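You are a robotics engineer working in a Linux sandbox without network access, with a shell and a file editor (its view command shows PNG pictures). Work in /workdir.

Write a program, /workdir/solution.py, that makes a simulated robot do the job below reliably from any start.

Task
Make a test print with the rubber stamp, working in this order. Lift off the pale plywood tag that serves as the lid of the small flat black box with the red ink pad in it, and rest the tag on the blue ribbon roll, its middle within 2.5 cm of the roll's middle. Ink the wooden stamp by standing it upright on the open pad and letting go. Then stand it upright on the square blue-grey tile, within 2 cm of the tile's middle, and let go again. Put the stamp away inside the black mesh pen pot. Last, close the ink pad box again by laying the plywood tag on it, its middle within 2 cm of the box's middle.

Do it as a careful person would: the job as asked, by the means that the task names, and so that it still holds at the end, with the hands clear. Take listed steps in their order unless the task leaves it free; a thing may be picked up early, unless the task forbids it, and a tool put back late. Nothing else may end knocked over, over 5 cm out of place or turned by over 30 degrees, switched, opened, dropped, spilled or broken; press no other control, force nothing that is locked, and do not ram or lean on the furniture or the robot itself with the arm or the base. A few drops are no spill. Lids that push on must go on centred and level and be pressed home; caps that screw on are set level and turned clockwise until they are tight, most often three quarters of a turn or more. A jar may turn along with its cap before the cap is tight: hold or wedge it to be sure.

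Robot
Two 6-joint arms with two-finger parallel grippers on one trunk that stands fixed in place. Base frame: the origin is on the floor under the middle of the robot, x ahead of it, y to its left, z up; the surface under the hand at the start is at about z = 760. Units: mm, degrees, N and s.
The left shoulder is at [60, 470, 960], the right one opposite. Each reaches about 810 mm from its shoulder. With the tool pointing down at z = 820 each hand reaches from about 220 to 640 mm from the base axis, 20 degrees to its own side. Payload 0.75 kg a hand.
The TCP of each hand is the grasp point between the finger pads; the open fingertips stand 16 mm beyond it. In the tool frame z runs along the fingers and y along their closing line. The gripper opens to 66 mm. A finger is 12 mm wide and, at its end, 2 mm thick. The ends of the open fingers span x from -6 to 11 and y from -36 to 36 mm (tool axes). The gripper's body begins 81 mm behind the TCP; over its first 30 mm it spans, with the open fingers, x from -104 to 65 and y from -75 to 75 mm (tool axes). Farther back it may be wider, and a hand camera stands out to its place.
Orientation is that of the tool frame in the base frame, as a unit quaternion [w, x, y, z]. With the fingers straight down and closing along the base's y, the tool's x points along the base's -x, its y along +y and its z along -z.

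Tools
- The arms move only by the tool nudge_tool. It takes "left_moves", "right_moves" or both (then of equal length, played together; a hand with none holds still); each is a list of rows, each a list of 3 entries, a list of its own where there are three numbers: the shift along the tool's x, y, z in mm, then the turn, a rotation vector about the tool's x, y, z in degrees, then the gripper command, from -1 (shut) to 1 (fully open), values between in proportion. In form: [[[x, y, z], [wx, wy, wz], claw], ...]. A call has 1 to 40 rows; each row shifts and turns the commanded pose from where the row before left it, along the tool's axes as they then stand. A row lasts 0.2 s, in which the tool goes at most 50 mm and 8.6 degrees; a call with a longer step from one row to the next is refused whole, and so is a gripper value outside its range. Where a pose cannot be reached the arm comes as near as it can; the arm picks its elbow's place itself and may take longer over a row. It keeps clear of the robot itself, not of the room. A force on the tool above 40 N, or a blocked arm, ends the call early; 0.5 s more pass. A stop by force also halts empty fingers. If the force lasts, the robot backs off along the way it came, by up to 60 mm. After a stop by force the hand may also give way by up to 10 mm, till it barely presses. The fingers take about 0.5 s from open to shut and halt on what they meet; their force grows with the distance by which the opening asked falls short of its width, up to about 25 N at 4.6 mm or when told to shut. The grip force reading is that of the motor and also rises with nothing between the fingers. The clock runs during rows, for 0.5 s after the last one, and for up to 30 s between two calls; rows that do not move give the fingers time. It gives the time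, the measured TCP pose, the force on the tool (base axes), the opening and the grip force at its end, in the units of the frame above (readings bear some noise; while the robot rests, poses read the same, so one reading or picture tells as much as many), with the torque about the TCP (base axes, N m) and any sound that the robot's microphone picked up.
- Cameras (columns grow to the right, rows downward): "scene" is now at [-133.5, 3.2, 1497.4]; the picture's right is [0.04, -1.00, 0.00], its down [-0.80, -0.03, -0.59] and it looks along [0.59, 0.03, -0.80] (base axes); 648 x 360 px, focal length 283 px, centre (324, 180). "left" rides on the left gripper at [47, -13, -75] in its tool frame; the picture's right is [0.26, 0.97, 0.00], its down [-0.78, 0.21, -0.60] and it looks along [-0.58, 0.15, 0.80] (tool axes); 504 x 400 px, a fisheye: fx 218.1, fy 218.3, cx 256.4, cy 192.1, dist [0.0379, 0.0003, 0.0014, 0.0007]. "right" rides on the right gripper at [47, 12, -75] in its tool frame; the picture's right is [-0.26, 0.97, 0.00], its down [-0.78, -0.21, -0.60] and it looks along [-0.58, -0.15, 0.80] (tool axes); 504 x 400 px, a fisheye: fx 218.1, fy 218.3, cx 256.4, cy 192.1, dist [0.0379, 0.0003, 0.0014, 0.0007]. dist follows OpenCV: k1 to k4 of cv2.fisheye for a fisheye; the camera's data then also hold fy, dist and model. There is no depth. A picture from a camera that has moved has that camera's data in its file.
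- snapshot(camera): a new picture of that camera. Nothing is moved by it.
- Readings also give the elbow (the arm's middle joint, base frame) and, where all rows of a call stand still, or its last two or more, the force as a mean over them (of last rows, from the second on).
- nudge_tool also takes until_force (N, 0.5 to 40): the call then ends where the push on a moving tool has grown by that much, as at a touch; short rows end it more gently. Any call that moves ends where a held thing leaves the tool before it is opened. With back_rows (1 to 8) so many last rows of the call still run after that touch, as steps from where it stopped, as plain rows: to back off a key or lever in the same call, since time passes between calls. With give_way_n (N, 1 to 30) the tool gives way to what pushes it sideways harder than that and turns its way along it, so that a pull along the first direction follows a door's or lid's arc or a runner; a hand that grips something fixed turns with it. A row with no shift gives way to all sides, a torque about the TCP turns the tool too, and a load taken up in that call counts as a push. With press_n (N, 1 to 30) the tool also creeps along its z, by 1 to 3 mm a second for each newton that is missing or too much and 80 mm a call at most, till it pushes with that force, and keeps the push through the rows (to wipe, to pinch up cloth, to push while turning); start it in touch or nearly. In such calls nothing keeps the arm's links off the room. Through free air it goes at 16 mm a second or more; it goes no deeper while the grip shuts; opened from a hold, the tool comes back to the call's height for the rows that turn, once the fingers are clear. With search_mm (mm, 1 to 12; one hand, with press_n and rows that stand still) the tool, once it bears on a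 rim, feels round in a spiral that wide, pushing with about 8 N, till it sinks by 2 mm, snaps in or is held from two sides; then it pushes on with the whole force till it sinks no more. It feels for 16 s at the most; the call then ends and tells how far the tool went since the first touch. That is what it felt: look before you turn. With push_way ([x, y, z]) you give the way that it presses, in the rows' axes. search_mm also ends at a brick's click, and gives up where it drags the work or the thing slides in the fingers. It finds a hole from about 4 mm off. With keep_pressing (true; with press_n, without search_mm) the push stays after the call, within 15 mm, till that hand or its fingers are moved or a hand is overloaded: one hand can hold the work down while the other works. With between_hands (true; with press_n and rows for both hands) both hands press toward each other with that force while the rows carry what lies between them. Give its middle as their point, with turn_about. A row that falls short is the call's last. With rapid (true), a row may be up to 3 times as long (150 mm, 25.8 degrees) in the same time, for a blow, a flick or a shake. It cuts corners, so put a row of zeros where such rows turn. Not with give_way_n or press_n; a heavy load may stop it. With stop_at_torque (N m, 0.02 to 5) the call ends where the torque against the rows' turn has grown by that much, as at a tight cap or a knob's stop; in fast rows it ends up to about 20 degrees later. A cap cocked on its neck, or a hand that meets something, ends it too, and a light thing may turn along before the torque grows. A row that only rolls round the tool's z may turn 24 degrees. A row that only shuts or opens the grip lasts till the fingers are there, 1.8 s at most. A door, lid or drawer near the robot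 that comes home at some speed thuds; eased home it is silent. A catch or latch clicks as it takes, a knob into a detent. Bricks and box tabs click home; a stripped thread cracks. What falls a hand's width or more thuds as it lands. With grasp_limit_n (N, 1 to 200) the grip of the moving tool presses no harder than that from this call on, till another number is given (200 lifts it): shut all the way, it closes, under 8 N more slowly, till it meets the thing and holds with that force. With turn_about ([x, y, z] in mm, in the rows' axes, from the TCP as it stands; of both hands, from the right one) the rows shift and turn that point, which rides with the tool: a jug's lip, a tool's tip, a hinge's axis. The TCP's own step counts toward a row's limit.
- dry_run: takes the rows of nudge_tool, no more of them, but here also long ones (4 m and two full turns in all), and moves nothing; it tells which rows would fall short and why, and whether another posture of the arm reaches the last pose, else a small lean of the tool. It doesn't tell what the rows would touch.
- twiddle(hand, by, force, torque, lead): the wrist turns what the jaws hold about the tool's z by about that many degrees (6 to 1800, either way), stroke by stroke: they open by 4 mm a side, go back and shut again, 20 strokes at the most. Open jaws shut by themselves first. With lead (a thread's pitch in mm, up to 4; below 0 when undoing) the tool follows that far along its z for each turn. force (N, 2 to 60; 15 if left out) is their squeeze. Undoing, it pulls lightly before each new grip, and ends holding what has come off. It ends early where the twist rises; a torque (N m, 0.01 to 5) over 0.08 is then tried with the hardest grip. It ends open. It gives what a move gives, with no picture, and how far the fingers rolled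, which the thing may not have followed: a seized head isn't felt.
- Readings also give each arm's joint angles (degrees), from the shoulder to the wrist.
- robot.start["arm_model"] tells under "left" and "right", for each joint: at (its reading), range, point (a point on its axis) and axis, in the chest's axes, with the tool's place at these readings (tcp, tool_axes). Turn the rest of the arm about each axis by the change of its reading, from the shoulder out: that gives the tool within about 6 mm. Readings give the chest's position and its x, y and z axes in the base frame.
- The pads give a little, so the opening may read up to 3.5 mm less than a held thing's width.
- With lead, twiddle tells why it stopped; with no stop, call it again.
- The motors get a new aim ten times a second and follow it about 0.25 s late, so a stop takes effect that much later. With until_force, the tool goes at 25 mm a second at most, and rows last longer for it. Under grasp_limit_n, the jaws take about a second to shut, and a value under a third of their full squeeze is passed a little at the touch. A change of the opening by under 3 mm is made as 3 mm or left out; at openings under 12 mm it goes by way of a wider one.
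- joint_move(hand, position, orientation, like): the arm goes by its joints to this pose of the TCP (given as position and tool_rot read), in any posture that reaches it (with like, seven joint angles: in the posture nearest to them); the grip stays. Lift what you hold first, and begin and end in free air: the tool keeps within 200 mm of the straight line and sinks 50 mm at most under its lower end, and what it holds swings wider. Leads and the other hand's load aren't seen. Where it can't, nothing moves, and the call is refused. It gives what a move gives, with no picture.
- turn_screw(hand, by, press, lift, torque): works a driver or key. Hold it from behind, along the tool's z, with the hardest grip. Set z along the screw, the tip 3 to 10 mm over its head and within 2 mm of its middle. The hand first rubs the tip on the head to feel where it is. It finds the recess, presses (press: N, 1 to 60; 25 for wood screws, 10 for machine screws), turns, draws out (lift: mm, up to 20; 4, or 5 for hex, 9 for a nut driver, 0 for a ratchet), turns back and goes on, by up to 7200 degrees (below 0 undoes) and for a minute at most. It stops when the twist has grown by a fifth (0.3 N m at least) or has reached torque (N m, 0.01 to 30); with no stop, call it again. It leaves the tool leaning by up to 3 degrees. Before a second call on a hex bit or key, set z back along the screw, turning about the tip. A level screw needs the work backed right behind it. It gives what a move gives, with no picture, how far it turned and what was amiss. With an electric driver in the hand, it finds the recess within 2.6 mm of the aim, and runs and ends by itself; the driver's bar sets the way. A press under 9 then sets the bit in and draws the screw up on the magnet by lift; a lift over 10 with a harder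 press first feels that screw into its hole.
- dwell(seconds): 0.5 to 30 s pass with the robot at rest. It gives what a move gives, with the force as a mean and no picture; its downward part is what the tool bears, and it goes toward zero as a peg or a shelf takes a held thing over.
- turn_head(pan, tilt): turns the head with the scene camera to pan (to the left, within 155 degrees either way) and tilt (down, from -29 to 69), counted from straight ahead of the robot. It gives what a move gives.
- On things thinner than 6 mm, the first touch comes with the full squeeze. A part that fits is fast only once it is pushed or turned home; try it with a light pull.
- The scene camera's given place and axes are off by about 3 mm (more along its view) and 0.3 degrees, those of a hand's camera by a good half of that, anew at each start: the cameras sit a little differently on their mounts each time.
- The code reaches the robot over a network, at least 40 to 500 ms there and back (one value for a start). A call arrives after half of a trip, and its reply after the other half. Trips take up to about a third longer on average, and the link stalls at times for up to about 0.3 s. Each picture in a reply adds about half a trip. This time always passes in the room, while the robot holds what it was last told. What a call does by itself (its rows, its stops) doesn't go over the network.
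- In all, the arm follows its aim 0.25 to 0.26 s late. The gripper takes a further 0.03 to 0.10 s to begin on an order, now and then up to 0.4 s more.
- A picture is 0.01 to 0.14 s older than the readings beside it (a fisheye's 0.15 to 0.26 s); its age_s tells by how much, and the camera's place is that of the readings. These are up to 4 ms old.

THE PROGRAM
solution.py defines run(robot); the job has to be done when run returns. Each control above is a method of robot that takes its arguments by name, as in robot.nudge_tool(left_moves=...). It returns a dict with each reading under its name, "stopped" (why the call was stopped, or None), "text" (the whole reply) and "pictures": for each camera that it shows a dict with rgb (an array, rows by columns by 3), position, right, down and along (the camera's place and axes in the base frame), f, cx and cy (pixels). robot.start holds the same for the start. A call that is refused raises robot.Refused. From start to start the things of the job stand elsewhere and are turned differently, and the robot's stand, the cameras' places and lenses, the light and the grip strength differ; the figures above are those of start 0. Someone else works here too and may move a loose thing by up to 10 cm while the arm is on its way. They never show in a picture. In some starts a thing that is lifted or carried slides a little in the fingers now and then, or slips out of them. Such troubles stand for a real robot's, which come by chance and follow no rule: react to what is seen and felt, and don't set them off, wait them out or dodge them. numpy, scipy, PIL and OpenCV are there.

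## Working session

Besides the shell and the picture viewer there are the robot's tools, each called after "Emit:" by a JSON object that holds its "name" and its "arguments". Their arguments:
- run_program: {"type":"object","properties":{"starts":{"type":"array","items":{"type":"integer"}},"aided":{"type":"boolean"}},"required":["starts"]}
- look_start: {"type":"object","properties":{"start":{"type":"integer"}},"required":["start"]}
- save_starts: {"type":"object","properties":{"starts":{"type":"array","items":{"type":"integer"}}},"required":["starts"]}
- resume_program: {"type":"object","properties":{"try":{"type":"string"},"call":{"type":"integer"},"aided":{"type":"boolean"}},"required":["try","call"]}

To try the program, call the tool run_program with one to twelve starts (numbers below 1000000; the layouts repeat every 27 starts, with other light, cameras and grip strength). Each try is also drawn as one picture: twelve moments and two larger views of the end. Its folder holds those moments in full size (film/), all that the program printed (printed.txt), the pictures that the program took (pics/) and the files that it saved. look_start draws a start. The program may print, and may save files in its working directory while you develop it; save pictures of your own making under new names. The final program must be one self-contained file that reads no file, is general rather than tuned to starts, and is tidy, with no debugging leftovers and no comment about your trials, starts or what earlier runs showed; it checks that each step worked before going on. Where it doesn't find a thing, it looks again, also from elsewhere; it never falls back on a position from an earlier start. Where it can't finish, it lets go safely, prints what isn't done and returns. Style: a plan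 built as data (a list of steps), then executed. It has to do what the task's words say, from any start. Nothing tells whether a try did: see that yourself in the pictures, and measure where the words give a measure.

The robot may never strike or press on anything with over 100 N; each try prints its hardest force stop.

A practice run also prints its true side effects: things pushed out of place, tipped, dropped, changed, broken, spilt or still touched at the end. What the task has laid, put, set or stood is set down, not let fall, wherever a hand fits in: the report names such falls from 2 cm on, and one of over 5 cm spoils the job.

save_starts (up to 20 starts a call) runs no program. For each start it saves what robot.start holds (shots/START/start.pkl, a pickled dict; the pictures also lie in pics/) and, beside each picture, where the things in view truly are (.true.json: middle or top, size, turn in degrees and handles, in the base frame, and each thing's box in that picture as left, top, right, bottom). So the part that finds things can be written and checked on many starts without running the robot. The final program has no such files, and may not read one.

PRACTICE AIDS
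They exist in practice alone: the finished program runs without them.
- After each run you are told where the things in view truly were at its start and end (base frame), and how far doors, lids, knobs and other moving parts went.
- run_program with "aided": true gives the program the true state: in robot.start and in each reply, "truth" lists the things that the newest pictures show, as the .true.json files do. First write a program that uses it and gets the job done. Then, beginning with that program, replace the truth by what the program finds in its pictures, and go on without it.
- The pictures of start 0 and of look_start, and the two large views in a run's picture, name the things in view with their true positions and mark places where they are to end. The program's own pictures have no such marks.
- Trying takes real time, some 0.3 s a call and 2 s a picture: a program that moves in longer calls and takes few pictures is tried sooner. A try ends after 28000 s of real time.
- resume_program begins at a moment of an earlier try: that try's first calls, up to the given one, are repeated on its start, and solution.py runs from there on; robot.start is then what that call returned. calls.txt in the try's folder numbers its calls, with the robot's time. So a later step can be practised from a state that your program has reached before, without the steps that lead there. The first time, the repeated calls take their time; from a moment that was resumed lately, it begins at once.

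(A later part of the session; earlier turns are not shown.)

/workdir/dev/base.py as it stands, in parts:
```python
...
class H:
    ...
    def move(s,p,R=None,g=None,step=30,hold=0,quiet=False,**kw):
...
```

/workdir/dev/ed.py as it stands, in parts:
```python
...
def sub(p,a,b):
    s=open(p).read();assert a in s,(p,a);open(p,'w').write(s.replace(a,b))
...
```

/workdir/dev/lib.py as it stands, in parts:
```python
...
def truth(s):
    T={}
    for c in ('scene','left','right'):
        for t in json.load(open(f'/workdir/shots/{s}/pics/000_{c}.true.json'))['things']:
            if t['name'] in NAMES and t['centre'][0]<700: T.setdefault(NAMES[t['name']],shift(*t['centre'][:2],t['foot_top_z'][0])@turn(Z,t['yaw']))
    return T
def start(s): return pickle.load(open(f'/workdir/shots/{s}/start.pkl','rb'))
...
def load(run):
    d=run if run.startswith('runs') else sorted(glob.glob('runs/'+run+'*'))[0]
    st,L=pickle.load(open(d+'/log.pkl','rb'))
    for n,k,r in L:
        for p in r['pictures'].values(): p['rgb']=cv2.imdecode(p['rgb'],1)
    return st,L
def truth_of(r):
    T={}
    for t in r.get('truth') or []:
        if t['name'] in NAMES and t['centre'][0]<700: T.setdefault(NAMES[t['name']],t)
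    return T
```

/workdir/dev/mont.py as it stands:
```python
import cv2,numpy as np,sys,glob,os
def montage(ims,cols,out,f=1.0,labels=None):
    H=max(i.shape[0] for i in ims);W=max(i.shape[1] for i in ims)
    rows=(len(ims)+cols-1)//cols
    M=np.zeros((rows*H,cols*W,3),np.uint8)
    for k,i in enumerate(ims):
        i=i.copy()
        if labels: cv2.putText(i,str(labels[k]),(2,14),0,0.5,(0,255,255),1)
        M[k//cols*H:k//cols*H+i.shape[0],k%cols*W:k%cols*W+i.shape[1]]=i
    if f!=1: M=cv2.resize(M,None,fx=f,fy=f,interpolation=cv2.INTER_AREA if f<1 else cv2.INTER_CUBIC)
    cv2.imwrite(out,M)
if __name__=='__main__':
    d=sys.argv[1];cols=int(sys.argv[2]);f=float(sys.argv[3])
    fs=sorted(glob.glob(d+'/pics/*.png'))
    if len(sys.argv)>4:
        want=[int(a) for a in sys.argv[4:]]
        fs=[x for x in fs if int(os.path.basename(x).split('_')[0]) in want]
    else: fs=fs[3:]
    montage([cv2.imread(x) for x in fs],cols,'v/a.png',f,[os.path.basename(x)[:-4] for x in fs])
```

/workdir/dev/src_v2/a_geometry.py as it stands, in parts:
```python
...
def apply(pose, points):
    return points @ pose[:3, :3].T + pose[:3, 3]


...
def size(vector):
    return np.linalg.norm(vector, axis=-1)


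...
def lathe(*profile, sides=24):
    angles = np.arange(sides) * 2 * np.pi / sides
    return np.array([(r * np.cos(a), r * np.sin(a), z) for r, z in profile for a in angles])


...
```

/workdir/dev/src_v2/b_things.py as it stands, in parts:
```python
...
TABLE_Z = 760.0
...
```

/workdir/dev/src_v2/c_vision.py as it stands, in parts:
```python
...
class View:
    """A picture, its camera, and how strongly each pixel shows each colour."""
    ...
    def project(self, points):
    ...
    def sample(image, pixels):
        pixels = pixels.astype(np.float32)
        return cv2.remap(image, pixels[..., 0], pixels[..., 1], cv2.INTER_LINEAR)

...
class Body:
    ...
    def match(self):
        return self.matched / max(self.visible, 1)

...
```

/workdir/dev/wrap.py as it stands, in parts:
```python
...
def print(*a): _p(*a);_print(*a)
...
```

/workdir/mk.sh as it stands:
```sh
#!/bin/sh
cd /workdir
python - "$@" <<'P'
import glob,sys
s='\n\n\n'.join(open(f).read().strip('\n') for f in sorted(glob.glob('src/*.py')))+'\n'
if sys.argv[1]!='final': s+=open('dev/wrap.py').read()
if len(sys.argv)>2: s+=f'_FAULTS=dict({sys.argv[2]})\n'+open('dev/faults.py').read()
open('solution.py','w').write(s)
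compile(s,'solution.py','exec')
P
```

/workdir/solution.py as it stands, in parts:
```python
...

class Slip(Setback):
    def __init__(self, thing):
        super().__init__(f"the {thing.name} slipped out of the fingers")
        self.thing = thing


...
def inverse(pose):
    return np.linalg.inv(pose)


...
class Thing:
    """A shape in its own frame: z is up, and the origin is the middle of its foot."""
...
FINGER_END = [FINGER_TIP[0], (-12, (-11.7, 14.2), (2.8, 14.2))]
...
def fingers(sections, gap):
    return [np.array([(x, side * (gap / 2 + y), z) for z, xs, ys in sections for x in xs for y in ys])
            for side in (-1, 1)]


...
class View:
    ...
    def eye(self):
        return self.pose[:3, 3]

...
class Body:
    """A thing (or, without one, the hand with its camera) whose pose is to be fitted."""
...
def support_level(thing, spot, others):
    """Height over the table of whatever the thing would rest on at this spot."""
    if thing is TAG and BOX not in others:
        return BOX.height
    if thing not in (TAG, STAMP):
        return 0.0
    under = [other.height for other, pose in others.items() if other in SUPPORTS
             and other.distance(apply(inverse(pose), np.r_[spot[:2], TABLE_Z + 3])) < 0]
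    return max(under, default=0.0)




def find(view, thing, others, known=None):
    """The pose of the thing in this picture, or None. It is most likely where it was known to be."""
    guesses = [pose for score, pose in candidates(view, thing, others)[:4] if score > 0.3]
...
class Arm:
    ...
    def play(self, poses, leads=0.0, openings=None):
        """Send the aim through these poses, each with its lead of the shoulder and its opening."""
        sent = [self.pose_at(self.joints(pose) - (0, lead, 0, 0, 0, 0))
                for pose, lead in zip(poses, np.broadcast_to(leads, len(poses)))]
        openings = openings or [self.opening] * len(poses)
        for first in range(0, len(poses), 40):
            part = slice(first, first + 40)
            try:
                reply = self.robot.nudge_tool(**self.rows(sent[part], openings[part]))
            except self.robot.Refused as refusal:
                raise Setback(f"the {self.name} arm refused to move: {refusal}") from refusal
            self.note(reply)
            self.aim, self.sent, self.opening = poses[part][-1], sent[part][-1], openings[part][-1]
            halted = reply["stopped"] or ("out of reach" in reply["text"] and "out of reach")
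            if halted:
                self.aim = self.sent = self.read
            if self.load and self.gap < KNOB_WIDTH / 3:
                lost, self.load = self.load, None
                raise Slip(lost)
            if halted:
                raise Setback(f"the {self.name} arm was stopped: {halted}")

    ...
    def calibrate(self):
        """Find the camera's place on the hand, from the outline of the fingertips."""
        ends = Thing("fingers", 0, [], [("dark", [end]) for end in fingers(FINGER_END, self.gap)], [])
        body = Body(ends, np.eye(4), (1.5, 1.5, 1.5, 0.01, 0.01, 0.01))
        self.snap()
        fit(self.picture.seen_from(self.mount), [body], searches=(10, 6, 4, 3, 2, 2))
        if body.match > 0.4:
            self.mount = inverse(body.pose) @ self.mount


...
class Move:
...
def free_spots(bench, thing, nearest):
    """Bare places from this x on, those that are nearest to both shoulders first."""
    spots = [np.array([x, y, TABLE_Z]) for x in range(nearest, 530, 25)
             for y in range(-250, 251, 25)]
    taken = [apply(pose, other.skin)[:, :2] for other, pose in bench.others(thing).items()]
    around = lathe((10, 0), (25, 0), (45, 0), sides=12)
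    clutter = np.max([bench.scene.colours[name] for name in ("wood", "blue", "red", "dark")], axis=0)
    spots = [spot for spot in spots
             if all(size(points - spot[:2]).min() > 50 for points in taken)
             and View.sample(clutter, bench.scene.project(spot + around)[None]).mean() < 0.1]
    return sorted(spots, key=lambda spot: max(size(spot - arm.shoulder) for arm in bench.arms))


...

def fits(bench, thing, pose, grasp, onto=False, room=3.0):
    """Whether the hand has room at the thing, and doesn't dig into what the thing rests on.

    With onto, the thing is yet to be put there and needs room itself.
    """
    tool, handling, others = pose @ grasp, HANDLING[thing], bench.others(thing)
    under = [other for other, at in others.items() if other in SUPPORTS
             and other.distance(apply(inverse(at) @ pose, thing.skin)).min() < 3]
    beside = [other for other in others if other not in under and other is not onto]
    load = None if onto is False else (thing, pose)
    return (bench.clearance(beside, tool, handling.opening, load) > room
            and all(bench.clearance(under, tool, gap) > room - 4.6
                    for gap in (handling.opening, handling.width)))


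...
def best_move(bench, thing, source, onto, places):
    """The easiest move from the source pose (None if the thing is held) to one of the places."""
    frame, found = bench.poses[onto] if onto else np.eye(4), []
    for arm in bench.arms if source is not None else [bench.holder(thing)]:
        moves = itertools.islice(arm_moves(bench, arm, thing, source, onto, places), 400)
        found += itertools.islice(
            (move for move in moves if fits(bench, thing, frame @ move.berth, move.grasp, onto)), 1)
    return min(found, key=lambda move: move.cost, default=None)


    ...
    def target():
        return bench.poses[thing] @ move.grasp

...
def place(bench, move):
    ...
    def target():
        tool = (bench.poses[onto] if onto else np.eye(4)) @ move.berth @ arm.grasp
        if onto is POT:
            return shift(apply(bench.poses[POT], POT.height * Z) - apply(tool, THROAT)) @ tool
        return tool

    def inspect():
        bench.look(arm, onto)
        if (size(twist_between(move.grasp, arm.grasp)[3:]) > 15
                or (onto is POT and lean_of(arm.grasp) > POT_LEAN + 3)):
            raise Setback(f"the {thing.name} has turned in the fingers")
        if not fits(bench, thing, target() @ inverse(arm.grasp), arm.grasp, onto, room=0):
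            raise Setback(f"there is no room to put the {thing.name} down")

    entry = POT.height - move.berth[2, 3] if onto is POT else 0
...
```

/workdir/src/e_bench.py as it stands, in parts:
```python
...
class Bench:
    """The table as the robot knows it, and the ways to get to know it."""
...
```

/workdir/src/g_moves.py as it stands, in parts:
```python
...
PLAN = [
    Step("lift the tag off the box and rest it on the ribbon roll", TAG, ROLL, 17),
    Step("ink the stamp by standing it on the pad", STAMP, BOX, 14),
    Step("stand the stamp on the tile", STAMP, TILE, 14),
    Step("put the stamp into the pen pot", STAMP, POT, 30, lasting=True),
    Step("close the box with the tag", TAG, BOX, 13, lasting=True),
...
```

```bash
cd /workdir && cat dev/ed.py && cat dev/wrap.py && cat dev/faults.py | head -120 && ls && ls shots | head -50 && cat dev/lib.py
```

```text
import re
def sub(p,a,b):
    s=open(p).read();assert a in s,(p,a);open(p,'w').write(s.replace(a,b))
def between(p,a,b,new):
    s=open(p).read();i=s.index(a);j=s.index(b,i) if b else len(s);open(p,'w').write(s[:i]+new+s[j:])


# ---- development only
import pickle, traceback, zlib
np.set_printoptions(suppress=True, precision=1, linewidth=200)
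_LOG=[];_OUT=[]
def _p(*a): _OUT.append(f'[{len(_LOG)}] '+' '.join(str(x) for x in a))
class _Rec:
    def __init__(s,r): s._r=r;s.start=r.start;s.Refused=r.Refused
    def __getattr__(s,n):
        def f(**k):
            rep=getattr(s._r,n)(**k);c=dict(rep)
            c['pictures']={a:{**b,'rgb':cv2.imencode('.png',np.asarray(b['rgb'],np.uint8))[1]} for a,b in (rep.get('pictures') or {}).items()}
            _LOG.append((n,k,c))
            if rep.get('stopped'): _p('STOPPED',rep['stopped'])
            return rep
        return f
_T=[];_fit=fit
def fit(view,bodies,*a,**k): _fit(view,bodies,*a,**k);_T.append(bodies)
def _wrap(cls,name,after):
    f=getattr(cls,name)
    def g(self,*a,**k):
        try: r=f(self,*a,**k)
        except Setback as e: after(self,None,*a,**k);raise
        after(self,r,*a,**k);return r
    setattr(cls,name,g)
def _ms(B): return ' '.join(f'{b.thing.name[:4]}:{b.matched}/{b.visible}' for b in B if b.visible)
def _ps(P): return f'{P[:3,3]} y{np.degrees(np.arctan2(P[1,0],P[0,0])):.0f} l{lean_of(P):.0f}'
_R=[];_ST=[]
_wrap(Bench,'register',lambda s,r,*a,**k:_R.append(r))
def _look(s,r,arm,focus,*a,**k):
    if _R: _p(' look',arm.name,focus and focus.name,_ms(max(_R,key=lambda x:x[0])[2].values()),f'x{len(_R)} err',arm.error,_ps(s.poses[focus]) if focus in s.poses else '')
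    _R.clear();_T.clear()
    _ST.append((len(_LOG),arm.name,arm.pose,arm.mount,arm.gap,arm.load and arm.load.name,arm.grasp,{t.name:P for t,P in s.poses.items()},focus and focus.name))
_wrap(Bench,'look',_look)
def _load(s,r):
    B=[b[0] for b in _T if b[0].thing is s.load and len(b)==1][-40:];_T.clear()
    _p(' load',_ms([max(B,key=lambda b:b.match*b.matched)]),'gap',s.gap,'grasp',s.grasp[:3,3],'z',s.grasp[:3,2]*57.3)
_wrap(Arm,'check_load',_load)
_wrap(Arm,'calibrate',lambda s,r:_p('calib',_ms(_T[-1]),s.mount[:3,3]))
def _note(s,r,v,things):
    _T.clear()
    if things: _p('survey' if not v.close else 'handnote',' | '.join(f'{t.name[:4]}{"" if t in s.seen else "?"} {_ps(s.poses[t]) if t in s.poses else ""}' for t in things))
_wrap(Bench,'note',_note)
_wrap(Arm,'lower',lambda s,r,t,**k:_p('  lower',twist_between(t,s.pose),'lead',(s.read-s.aim)[:3,3]))
_wrap(Arm,'grip',lambda s,r,o:_p('  grip',o,s.gap,s.pose[:3,3]))
_plan=plan_move
def plan_move(b,t,o):
    m=_plan(b,t,o)
    _p('PLAN',*((m.arm.name,t.name,'->',m.onto and m.onto.name,f'cost {m.cost:.1f} grasp',m.grasp[:3,3],f'lean {lean_of(m.grasp):.0f}',_ps(m.berth)) if m else ('none',t.name)));return m
_print=print
def print(*a): _p(*a);_print(*a)
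_run=run;_RNG=[None]
def run(robot):
    _RNG[0]=np.random.default_rng(zlib.crc32(np.asarray(robot.start['pictures']['scene']['rgb']).tobytes()))
    try: _run(_Rec(robot))
    except Exception: _p(traceback.format_exc());_print(traceback.format_exc()[-600:])
    finally:
        pickle.dump((dict(robot.start),_LOG),open('log.pkl','wb'));pickle.dump(_ST,open('st.pkl','wb'));open('dbg.txt','w').write('\n'.join(_OUT)+'\n')

# practice faults: drops, wrong beliefs
_play=Arm.play;_left={}
def _draw(kind,p):
    if _left.setdefault(kind,_FAULTS.get('most',2))>0 and _RNG[0].random()<p:
        _left[kind]-=1;return True
def _fplay(s,poses,leads=0.0,openings=None):
    R=_RNG[0]
    if s.load and not openings and len(poses)>=8 and _draw('slip'+s.load.name,_FAULTS.get(s.load.name,0)):
        k=int(R.integers(3,len(poses)-2));P=list(poses[:k]);L=list(np.broadcast_to(leads,len(poses))[:k])
        if s.load is STAMP and R.random()<_FAULTS.get('topple',0):
            S=P[-1]@inverse(s.grasp);ax=S[:3,0] if R.random()<.7 else S[:3,1];opts=[raised(twisted(P[-1],np.r_[0,0,0,ax*a]),15) for a in (60,-60)]
            P+=s.line(P[-1],max(opts,key=lambda Q:underside(s,Q)));L+=[0]*(len(P)-len(L))
            P+=P[-1:]*3;L+=[0]*3
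        O=[0]*(len(P)-2)+[min(s.gap+12,66)]*4+[0]*5
        print(f'(practice: dropping the {s.load.name} from {underside(s,P[-1]):.0f} mm at {P[-1][:2,3].round()})')
        _play(s,P[:-2],L[:-2]);return _play(s,P[-2:]+P[-1:]*7,L[-2:]+L[-1:]*7,O[-9:])
    return _play(s,poses,leads,openings)
Arm.play=_fplay
_advance=advance
def advance(b,step):
    R=_RNG[0]
    for t in (step.thing,step.onto):
        if t in b.poses and _draw('move',_FAULTS.get('move',0)):
            a=R.random()*6.283;d=R.uniform(15,100)*np.array([np.cos(a),np.sin(a),0])
            b.poses[t]=twisted(b.poses[t],np.r_[d,0,0,R.uniform(-25,25)]);print(f'(practice: belief of {t.name} shifted by {d.round()})')
    return _advance(b,step)
_pick=pick
def pick(b,m):
    _pick(b,m);R=_RNG[0]
    if _draw('slide',_FAULTS.get('slide',0)):
        v=R.uniform(-1,1,3)*(7,5*(m.thing is STAMP),20);m.arm.grasp=m.arm.grasp@shift(FINGERTIPS+(v[0],0,v[1]))@turn(Y,v[2])@shift(-FINGERTIPS);print(f'(practice: belief of grasp shifted by {v.round()})')
if _FAULTS.get('potpitch'): POT_GRASPS[:]=[(g,c) for g,c in POT_GRASPS if lean_of(g)>15]
if _FAULTS.get('blind'):
    _find=find;_blind=[];_pick2=pick
    def find(v,t,*a): return None if t in _blind else _find(v,t,*a)
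    def pick(b,m):
        _pick2(b,m)
        if m.onto and _draw('blind',_FAULTS['blind']):
            _blind.append(m.onto);b.forget(m.onto);print('(practice: blind to',m.onto.name,')');raise Setback('practice')
dev
mk.sh
pics
runs
shots
solution.py
src
start0
summ.py
v
0
1
10
11
12
13
14
15
16
17
18
19
2
20
21
22
23
24
25
26
27
28
29
3
30
31
32
33
34
35
36
37
38
39
4
5
6
7
8
9
import sys,json,pickle,glob,time
sys.path.insert(0,'/workdir/dev')
from mont import montage
exec(''.join(open(f).read() for f in sorted(glob.glob('/workdir/src/*.py'))))
np.set_printoptions(suppress=True,precision=2,linewidth=200)
NAMES={'plywood gift tag':TAG,'ink pad':BOX,'rubber stamp':STAMP,'drip tile':TILE,'ribbon roll':ROLL,'pen pot':POT}
def truth(s):
    T={}
    for c in ('scene','left','right'):
        for t in json.load(open(f'/workdir/shots/{s}/pics/000_{c}.true.json'))['things']:
            if t['name'] in NAMES and t['centre'][0]<700: T.setdefault(NAMES[t['name']],shift(*t['centre'][:2],t['foot_top_z'][0])@turn(Z,t['yaw']))
    return T
def start(s): return pickle.load(open(f'/workdir/shots/{s}/start.pkl','rb'))
def read_pose(r,h):
    P=shift(r[h+'_position']);P[:3,:3]=Rotation.from_quat(np.roll(r[h+'_tool_rot'],-1)).as_matrix();return P
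def draw(view,poses,screens=(),f=1):
    im=cv2.resize(view.rgb[...,::-1].astype(np.uint8),None,fx=f,fy=f,interpolation=cv2.INTER_CUBIC)
    for th,P in poses.items():
        for c,p,t in visible_marks(view,th,P,list(screens)+screens_of(poses,th)):
            for u in view.project(p): cv2.circle(im,tuple(np.round((u+.5)*f-.5).astype(int).tolist()),0,(0,255,0) if c in('red',) else (0,0,255),-1)
    return im

def load(run):
    d=run if run.startswith('runs') else sorted(glob.glob('runs/'+run+'*'))[0]
    st,L=pickle.load(open(d+'/log.pkl','rb'))
    for n,k,r in L:
        for p in r['pictures'].values(): p['rgb']=cv2.imdecode(p['rgb'],1)
    return st,L
def truth_of(r):
    T={}
    for t in r.get('truth') or []:
        if t['name'] in NAMES and t['centre'][0]<700: T.setdefault(NAMES[t['name']],t)
    return T
```

```bash
cd /workdir && cat dev/t17.py && cat dev/t11.py && awk 'length>100{print FILENAME": "FNR": "length}' src/*.py; python -m pyflakes --version; python -m pycodestyle --version
```

```text
exec(open('dev/lib.py').read())
class R:
    def __init__(s,st): s.start=st
NDRY=[0,0]
def _gets(s,T):
    T=raised(T,-8);NDRY[0]+=1
    d=lambda P,r:(lambda c:np.hypot(np.maximum(c[:,0]-108,0),np.maximum(c[:,2]-741.7,0)).min()-r)(apply(T,np.array(P)))
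    ok=min(d([[-102,0,-147.7]],127.7),d([[3.8,y,-49.6] for y in (-39,0,39)],139.2))>0;NDRY[1]+=not ok
    return ok
Arm.gets_to=_gets
def overlap(b,t,P,but=()):
    return min(o.distance(apply(inverse(Q)@P,t.skin)*(1,1,0)+(0,0,2)).min() for o,Q in b.others(t,*but).items() if o is not TAG or Q[2,3]<765)
def solve(b,steps):
    out=[]
    for step in steps:
        for k in range(5):
            m=choose_move(b,step.thing,step.onto);b.unbar()
            if not m: return False,out+[f'NONE {step.thing.name}->{step.onto.name}']
            g=(b.poses[m.onto] if m.onto else np.eye(4))@m.berth;out.append(f"{m.arm.name[0]}{'' if m.onto else '*'}c{m.cost:.0f}p{lean_of(m.grasp):.0f}l{lean_of(g):.0f}")
            b.poses[step.thing]=step.thing.settled(g,m.onto.height if m.onto and m.onto is not POT else 0)
            if m.onto: break
        else: return False,out+['LOOP']
    return True,out
mode=sys.argv[1];rng=np.random.default_rng(1);n=bad=0;tm=0
for rep in range(int(sys.argv[2])):
  for s in range(27):
    st=start(s);b=Bench(R(st));b.poses=truth(s);b.scene=View(st['pictures']['scene']);steps=PLAN
    b.scene.colours={k:v*0 for k,v in b.scene.colours.items()}
    if mode=='move':
        t=[ROLL,TILE,POT,BOX,STAMP][rng.integers(5)]
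        while 1:
            a=rng.random()*6.283;d=rng.uniform(40,100)*np.array([np.cos(a),np.sin(a),0]);P=twisted(b.poses[t],np.r_[d,0,0,rng.uniform(-25,25)])
            if overlap(b,t,P)>8 and P[0,3]>230: break
        if t is BOX: b.poses[TAG]=raised(P,15)
        b.poses[t]=P
    else:
        t=TAG if mode=='tag' else STAMP;i=[0,4][rng.integers(2)] if t is TAG else rng.integers(1,4)
        A=b.poses[[BOX,STAMP,BOX,TILE,ROLL][i]][:2,3];B=b.poses[PLAN[i].onto][:2,3]
        if i: b.poses[TAG]=raised(b.poses[ROLL]@turn(Z,rng.uniform(0,360)),25)
        if i==4: del b.poses[STAMP]
        while 1:
            xy=A+(B-A)*rng.random()+rng.normal(size=2)*30
            P=shift(xy,TABLE_Z)@turn(Z,rng.uniform(0,360))@t.rests[{'tag':0,'side':10,'end':30,'up':0}[mode]]
            if overlap(b,t,P)>1 and P[0,3]>220: break
        b.poses[t]=P;steps=PLAN[i:i+1]
    room=overlap(b,t,P);t0=time.time();ok,out=solve(b,steps);n+=1;bad+=not ok;tm=max(tm,time.time()-t0)
    if not ok or len(sys.argv)>3: print(s,t.name,P[:2,3].round(),'z',P[:3,2].round(1),f'room {room:.0f} {time.time()-t0:.1f}s',' '.join(out))
print(mode,bad,'of',n,'fail; slowest',tm,'dry',NDRY)
exec(open('dev/lib.py').read())
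class R:
    def __init__(s,st): s.start=st
def desc(m,b,src):
    g=(b.poses[m.onto] if m.onto else np.eye(4))@m.berth
    j0=m.arm.joints(src@m.grasp);j1=m.arm.joints(g@m.grasp)
    return f"{m.arm.name[0]}{'' if m.onto else '*'} c{m.cost:.1f} p{lean_of(m.grasp):.0f} e{j0[2]:.0f}/{j1[2]:.0f} s{j0[5]:.0f}/{j1[5]:.0f}",g
for s in range(27):
    st=start(s);b=Bench(R(st));b.poses=truth(s);b.scene=View(st['pictures']['scene']);out=[];t0=time.time()
    for step in PLAN:
        for k in range(3):
            m=plan_move(b,step.thing,step.onto)
            if not m: out.append('NONE');break
            d,g=desc(m,b,b.poses[step.thing]);out.append(d);b.poses[step.thing]=g
            if m.onto: break
    print(s,f'{time.time()-t0:.1f}s',' | '.join(out))
src/b_things.py: 89: 102
src/c_vision.py: 260: 101
src/d_arm.py: 213: 102
src/f_planning.py: 93: 101
python3.13: No module named pyflakes
python3.13: No module named pycodestyle
```

```bash
cd /workdir && cp -r src dev/src_v3 && cat > dev/t19.py <<'E'
exec(open('dev/lib.py').read())
class R:
    def __init__(s,st): s.start=st
rows=[]
for s in range(40):
    st=start(s);b=Bench(R(st));b.poses=truth(s)
    spots=[np.array([x,y,TABLE_Z]) for x in range(280,530,25) for y in range(-250,251,25)]
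    taken=[apply(p,o.skin)[:,:2] for o,p in b.poses.items()]
    clutter=np.max([b.scene.colours[n] for n in ("wood","blue","red","dark")],axis=0)
    around=lathe((10,0),(25,0),(38,0),(50,0),sides=16)
    free=[p for p in spots if all(size(q-p[:2]).min()>50 for q in taken)]
    v=np.array([View.sample(clutter,b.scene.project(p+around)[None]).mean() for p in free])
    print(s,len(free),[(v<t).sum() for t in (0.1,0.05,0.03,0.015)])
E
python dev/t19.py; ls runs | tail -30
```

```text
0 100 [np.int64(93), np.int64(84), np.int64(70), np.int64(57)]
1 79 [np.int64(78), np.int64(75), np.int64(72), np.int64(56)]
2 88 [np.int64(86), np.int64(72), np.int64(58), np.int64(54)]
3 87 [np.int64(87), np.int64(83), np.int64(81), np.int64(65)]
4 80 [np.int64(80), np.int64(79), np.int64(71), np.int64(66)]
5 88 [np.int64(78), np.int64(73), np.int64(66), np.int64(60)]
6 77 [np.int64(76), np.int64(76), np.int64(76), np.int64(72)]
7 79 [np.int64(78), np.int64(75), np.int64(71), np.int64(65)]
8 64 [np.int64(57), np.int64(52), np.int64(51), np.int64(45)]
9 89 [np.int64(88), np.int64(88), np.int64(86), np.int64(77)]
10 90 [np.int64(85), np.int64(80), np.int64(67), np.int64(62)]
11 60 [np.int64(55), np.int64(54), np.int64(50), np.int64(47)]
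12 90 [np.int64(83), np.int64(72), np.int64(65), np.int64(57)]
13 80 [np.int64(79), np.int64(77), np.int64(70), np.int64(60)]
14 86 [np.int64(78), np.int64(70), np.int64(68), np.int64(59)]
15 106 [np.int64(103), np.int64(100), np.int64(90), np.int64(79)]
16 54 [np.int64(54), np.int64(52), np.int64(46), np.int64(37)]
17 79 [np.int64(72), np.int64(66), np.int64(57), np.int64(55)]
18 74 [np.int64(69), np.int64(68), np.int64(63), np.int64(56)]
19 63 [np.int64(62), np.int64(62), np.int64(60), np.int64(60)]
20 59 [np.int64(57), np.int64(52), np.int64(48), np.int64(41)]
21 101 [np.int64(98), np.int64(96), np.int64(91), np.int64(87)]
22 81 [np.int64(72), np.int64(71), np.int64(68), np.int64(65)]
23 82 [np.int64(77), np.int64(75), np.int64(73), np.int64(65)]
24 90 [np.int64(90), np.int64(90), np.int64(88), np.int64(85)]
25 65 [np.int64(64), np.int64(63), np.int64(56), np.int64(50)]
26 71 [np.int64(65), np.int64(62), np.int64(59), np.int64(53)]
27 100 [np.int64(92), np.int64(87), np.int64(76), np.int64(59)]
28 79 [np.int64(77), np.int64(70), np.int64(61), np.int64(55)]
29 88 [np.int64(87), np.int64(79), np.int64(71), np.int64(60)]
30 87 [np.int64(87), np.int64(80), np.int64(69), np.int64(67)]
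31 80 [np.int64(80), np.int64(79), np.int64(71), np.int64(65)]
32 88 [np.int64(79), np.int64(72), np.int64(67), np.int64(60)]
33 77 [np.int64(77), np.int64(77), np.int64(77), np.int64(68)]
34 79 [np.int64(79), np.int64(72), np.int64(65), np.int64(62)]
35 64 [np.int64(55), np.int64(47), np.int64(34), np.int64(29)]
36 89 [np.int64(88), np.int64(86), np.int64(84), np.int64(81)]
37 90 [np.int64(87), np.int64(82), np.int64(79), np.int64(73)]
38 60 [np.int64(55), np.int64(53), np.int64(50), np.int64(42)]
39 90 [np.int64(78), np.int64(70), np.int64(62), np.int64(49)]
011_start204
011_start205
011_start206
011_start207
011_start208
011_start209
011_start210
011_start211
012_start0
012_start13
012_start4
012_start9
013_start41
013_start42
013_start43
013_start44
013_start45
013_start46
013_start47
013_start48
014_start0
015_start1
016_start47
016_start48
016_start49
016_start50
016_start51
016_start52
017_start53
017_start54
```

```bash
cd /workdir && tail -12 runs/017_start54/dbg.txt | cut -c1-220; grep -n "PLAN" runs/017_start54/dbg.txt | cut -c1-200; cat > dev/t20.py <<'E'
exec(open('dev/lib.py').read())
st,L=load('017_start54')
T=truth_of(st);print({t.name:v['centre'] for t,v in T.items()})
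shots=[(i,r['pictures']['scene']) for i,(n,k,r) in enumerate(L) if n=='snapshot' and k['camera']=='scene']
spot=np.array([float(a) for a in sys.argv[1:3]]+[760])
for i,p in shots[-4:]:
    v=View(p);cl=np.max([v.colours[n] for n in ("wood","blue","red","dark")],axis=0)
    print(i,[round(float(View.sample(cl,v.project(spot+a)[None]).mean()),3) for a in (lathe((10,0),(25,0),(45,0),sides=12),lathe((10,0),(25,0),(38,0),(50,0),sides=16))])
E
```

```text
[247] handnote ribb? 
[247] Setback: can't find the ribbon roll
[250]  load tag:147/163 gap 49.0 grasp [-20.7  -0.2  14.6] z [  0.3   0.7 -57.3]
[250]  look right None pen :140/140 ink :173/271 x1 err [ 5.4  7.   1.  -1.3 -2.1 -0.5] 
[261]   lower [ 1.8  1.9  8.6  1.3 -1.4 -0.1] lead [ 9.9  2.8 18.5]
[262]   grip 57.0 58.5 [270.3 -17.1 778.3]
[264]  look right tag pen :196/199 ink :127/213 tag:169/177 x2 err [ 5.6  7.1  1.  -1.1 -2.4 -0.5] [280.6   1.1 777.3] y60 l21
[265] Not done: lift the tag off the box and rest it on the ribbon roll
[265] Not done: ink the stamp by standing it on the pad
[265] Not done: stand the stamp on the tile
[265] Not done: put the stamp into the pen pot
[265] Not done: close the box with the tag
4:[6] PLAN right tag -> ribbon roll cost 0.0 grasp [-19.5   0.   15.5] lean 0 [ 0.  0. 25.] y15 l0
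```

```bash
cd /workdir && python dev/t20.py 280 0
```

```text
{'tag': [430.0, -100.0, 776.0], 'ribbon roll': [288.0, 43.0, 772.0], 'stamp': [397.0, -252.0, 792.0], 'ink pad box': [430.0, -100.0, 767.0], 'tile': [493.0, -249.0, 763.0], 'pen pot': [300.0, 149.0, 809.0]}
227 [0.065, 0.096]
229 [0.076, 0.116]
231 [0.085, 0.117]
233 [0.069, 0.087]
```

```bash
cd /workdir && cat > dev/t21.py <<'E'
exec(open('dev/lib.py').read())
import re,os
for d in sorted(glob.glob('runs/01[1236]_*')):
    if not os.path.exists(d+'/log.pkl'): continue
    st,L=load(d);out=[]
    for l in open(d+'/dbg.txt'):
        m=re.match(r'\[(\d+)\] PLAN .* -> None .* lean \d+ \[\s*([-\d.]+)\s+([-\d.]+)',l)
        if not m: continue
        i=int(m[1]);spot=np.array([float(m[2]),float(m[3]),760])
        p=[r['pictures']['scene'] for n,k,r in L[:i] if n=='snapshot' and k['camera']=='scene'][-1]
        v=View(p);cl=np.max([v.colours[n] for n in ("wood","blue","red","dark")],axis=0)
        out.append((spot[:2].round().tolist(),[round(float(View.sample(cl,v.project(spot+a)[None]).mean()),3) for a in (lathe((10,0),(25,0),(45,0),sides=12),lathe((10,0),(25,0),(38,0),(50,0),sides=16))]))
    print(d,out[:3])
E
python dev/t21.py
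```

```text
runs/011_start200 [([330.0, -25.0], [0.001, 0.006])]
runs/011_start201 [([330.0, 0.0], [0.0, 0.0])]
runs/011_start202 [([330.0, 0.0], [0.0, 0.0])]
runs/011_start203 [([280.0, 0.0], [0.011, 0.041])]
runs/011_start204 [([330.0, 0.0], [0.0, 0.0])]
runs/011_start205 [([280.0, -25.0], [0.018, 0.02])]
runs/011_start206 [([280.0, 50.0], [0.0, 0.013])]
runs/011_start207 [([280.0, -25.0], [0.003, 0.002])]
runs/011_start208 [([280.0, -25.0], [0.004, 0.022])]
runs/011_start209 [([280.0, 0.0], [0.0, 0.002])]
runs/011_start210 [([280.0, -50.0], [0.0, 0.0])]
runs/011_start211 [([280.0, 75.0], [0.013, 0.038])]
runs/012_start0 [([430.0, 0.0], [0.0, 0.0]), ([330.0, -25.0], [0.0, 0.001])]
runs/012_start13 [([330.0, 0.0], [0.0, 0.0])]
runs/012_start4 [([280.0, -50.0], [0.0, 0.029])]
runs/012_start9 [([330.0, 0.0], [0.0, 0.0]), ([330.0, 25.0], [0.0, 0.0])]
runs/013_start41 [([280.0, -25.0], [0.0, 0.0]), ([305.0, 25.0], [0.002, 0.039])]
runs/013_start42 [([305.0, -25.0], [0.0, 0.0])]
runs/013_start43 [([280.0, -25.0], [0.004, 0.035])]
runs/013_start44 [([305.0, 50.0], [0.0, 0.0])]
runs/013_start45 [([280.0, -25.0], [0.0, 0.001])]
runs/013_start46 [([280.0, -25.0], [0.0, 0.001])]
runs/013_start47 [([280.0, -25.0], [0.005, 0.032])]
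runs/013_start48 [([305.0, -75.0], [0.0, 0.0]), ([355.0, -25.0], [0.0, 0.001]), ([305.0, -25.0], [0.028, 0.068])]
runs/016_start47 [([330.0, -50.0], [0.0, 0.0])]
runs/016_start48 [([355.0, -50.0], [0.0, 0.0])]
runs/016_start49 [([430.0, -150.0], [0.0, 0.0]), ([455.0, -225.0], [0.013, 0.023]), ([380.0, -150.0], [0.0, 0.0])]
runs/016_start50 [([280.0, 25.0], [0.001, 0.026]), ([280.0, 25.0], [0.001, 0.026])]
runs/016_start51 [([330.0, 50.0], [0.001, 0.005])]
runs/016_start52 [([305.0, 0.0], [0.0, 0.0])]
```

```bash
cd /workdir && cat > /tmp/e1.py <<'E'
import sys;sys.path.insert(0,'dev')
from ed import sub,between
A,B,C,D,E,F,G=['src/'+n+'.py' for n in 'a_geometry b_things c_vision d_arm e_bench f_planning g_moves'.split()]
sub(A,'''class Slip(Setback):
    def __init__''','''class Slip(Setback):
    """The held thing has left the fingers."""

    def __init__''')
sub(B,'''    return [np.array([(x, side * (gap / 2 + y), z) for z, xs, ys in sections for x in xs for y in ys])
            for side in (-1, 1)]''','''    corners = np.array([(x, gap / 2 + y, z) for z, xs, ys in sections for x in xs for y in ys])
    return [corners * (1, side, 1) for side in (-1, 1)]''')
sub(C,'''default=0.0)




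def find(view, thing, others, known=None):
    """The pose of the thing in this picture, or None. It is most likely where it was known to be."""''','''default=0.0)


def find(view, thing, others, known=None):
    """The pose of the thing in this picture, or None. Its last known pose is given some credit."""''')
sub(D,'''            halted = reply["stopped"] or ("out of reach" in reply["text"] and "out of reach")
''','''            halted = reply["stopped"]
            if not halted and "out of reach" in reply["text"]:
                halted = "out of reach"
''')
sub(D,'''        ends = Thing("fingers", 0, [], [("dark", [end]) for end in fingers(FINGER_END, self.gap)], [])
        body = Body(ends, np.eye(4), (1.5, 1.5, 1.5, 0.01, 0.01, 0.01))
''','''        marks = [("dark", [end]) for end in fingers(FINGER_END, self.gap)]
        body = Body(Thing("fingers", 0, [], marks, []), np.eye(4), (1.5,) * 3 + (0.01,) * 3)
''')
sub(F,'''    around = lathe((10, 0), (25, 0), (45, 0), sides=12)
    clutter = np.max([bench.scene.colours[name] for name in ("wood", "blue", "red", "dark")], axis=0)
''','''    around, scene = lathe((10, 0), (25, 0), (38, 0), (50, 0), sides=16), bench.scene
    clutter = np.max([scene.colours[name] for name in ("wood", "blue", "red", "dark")], axis=0)
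''')
sub(F,'''View.sample(clutter, bench.scene.project(spot + around)[None]).mean() < 0.1]''','''scene.sample(clutter, scene.project(spot + around)[None]).mean() < 0.06]''')
sub(F,'''def fits(bench, thing, pose, grasp, onto=False, room=3.0):
    """Whether the hand has room at the thing, and doesn't dig into what the thing rests on.

    With onto, the thing is yet to be put there and needs room itself.
    """''','''def fits(bench, thing, pose, grasp, held=False, onto=None, room=3.0):
    """Whether the hand has room at the thing, and doesn't dig into what the thing rests on.

    A thing that is held, to be put onto another or on the table, needs room itself.
    """''')
sub(F,'''    load = None if onto is False else (thing, pose)
''','''    load = (thing, pose) if held else None
''')
sub(F,'''        found += itertools.islice(
            (move for move in moves if fits(bench, thing, frame @ move.berth, move.grasp, onto)), 1)
''','''        fitting = (move for move in moves
                   if fits(bench, thing, frame @ move.berth, move.grasp, held=True, onto=onto))
        found += itertools.islice(fitting, 1)
''')
sub(G,'''        if not fits(bench, thing, target() @ inverse(arm.grasp), arm.grasp, onto, room=0):
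''','''        if not fits(bench, thing, target() @ inverse(arm.grasp), arm.grasp,
                    held=True, onto=onto, room=0):
''')
E
python /tmp/e1.py && ./mk.sh final && awk 'length>100{print FILENAME": "FNR": "length}' solution.py; cat > dev/unused.py <<'E'
import ast,collections,re
s=open('solution.py').read();t=ast.parse(s)
defs=set()
for n in ast.walk(t):
    if isinstance(n,(ast.FunctionDef,ast.ClassDef)): defs.add(n.name)
    elif isinstance(n,ast.Name) and isinstance(n.ctx,ast.Store): defs.add(n.id)
    elif isinstance(n,ast.Attribute) and isinstance(n.ctx,ast.Store): defs.add(n.attr)
    elif isinstance(n,ast.arg): defs.add(n.arg)
    elif isinstance(n,ast.alias): defs.add((n.asname or n.name))
used={n.id for n in ast.walk(t) if isinstance(n,ast.Name) and isinstance(n.ctx,ast.Load)}|{n.attr for n in ast.walk(t) if isinstance(n,ast.Attribute) and isinstance(n.ctx,ast.Load)}
print(sorted(defs-used))
for f in ast.walk(t):
    if isinstance(f,ast.FunctionDef):
        st={n.id for n in ast.walk(f) if isinstance(n,ast.Name) and isinstance(n.ctx,ast.Store)}|{a.arg for a in f.args.args}
        ld={n.id for n in ast.walk(f) if isinstance(n,ast.Name) and isinstance(n.ctx,ast.Load)}
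        if st-ld-{'_'}: print(f.name,st-ld)
print(re.findall(r'\n{4,}.*',s))
E
python dev/unused.py; python dev/t17.py move 2 | tail -3; wc -l solution.py
```

```text
['_', 'run']
[]
23 ink pad box [493.  -8.] z [0. 0. 1.] room 10 3.0s NONE tag->ribbon roll
move 1 of 54 fail; slowest 2.9501664638519287 dry [628, 0]
1335 solution.py
```

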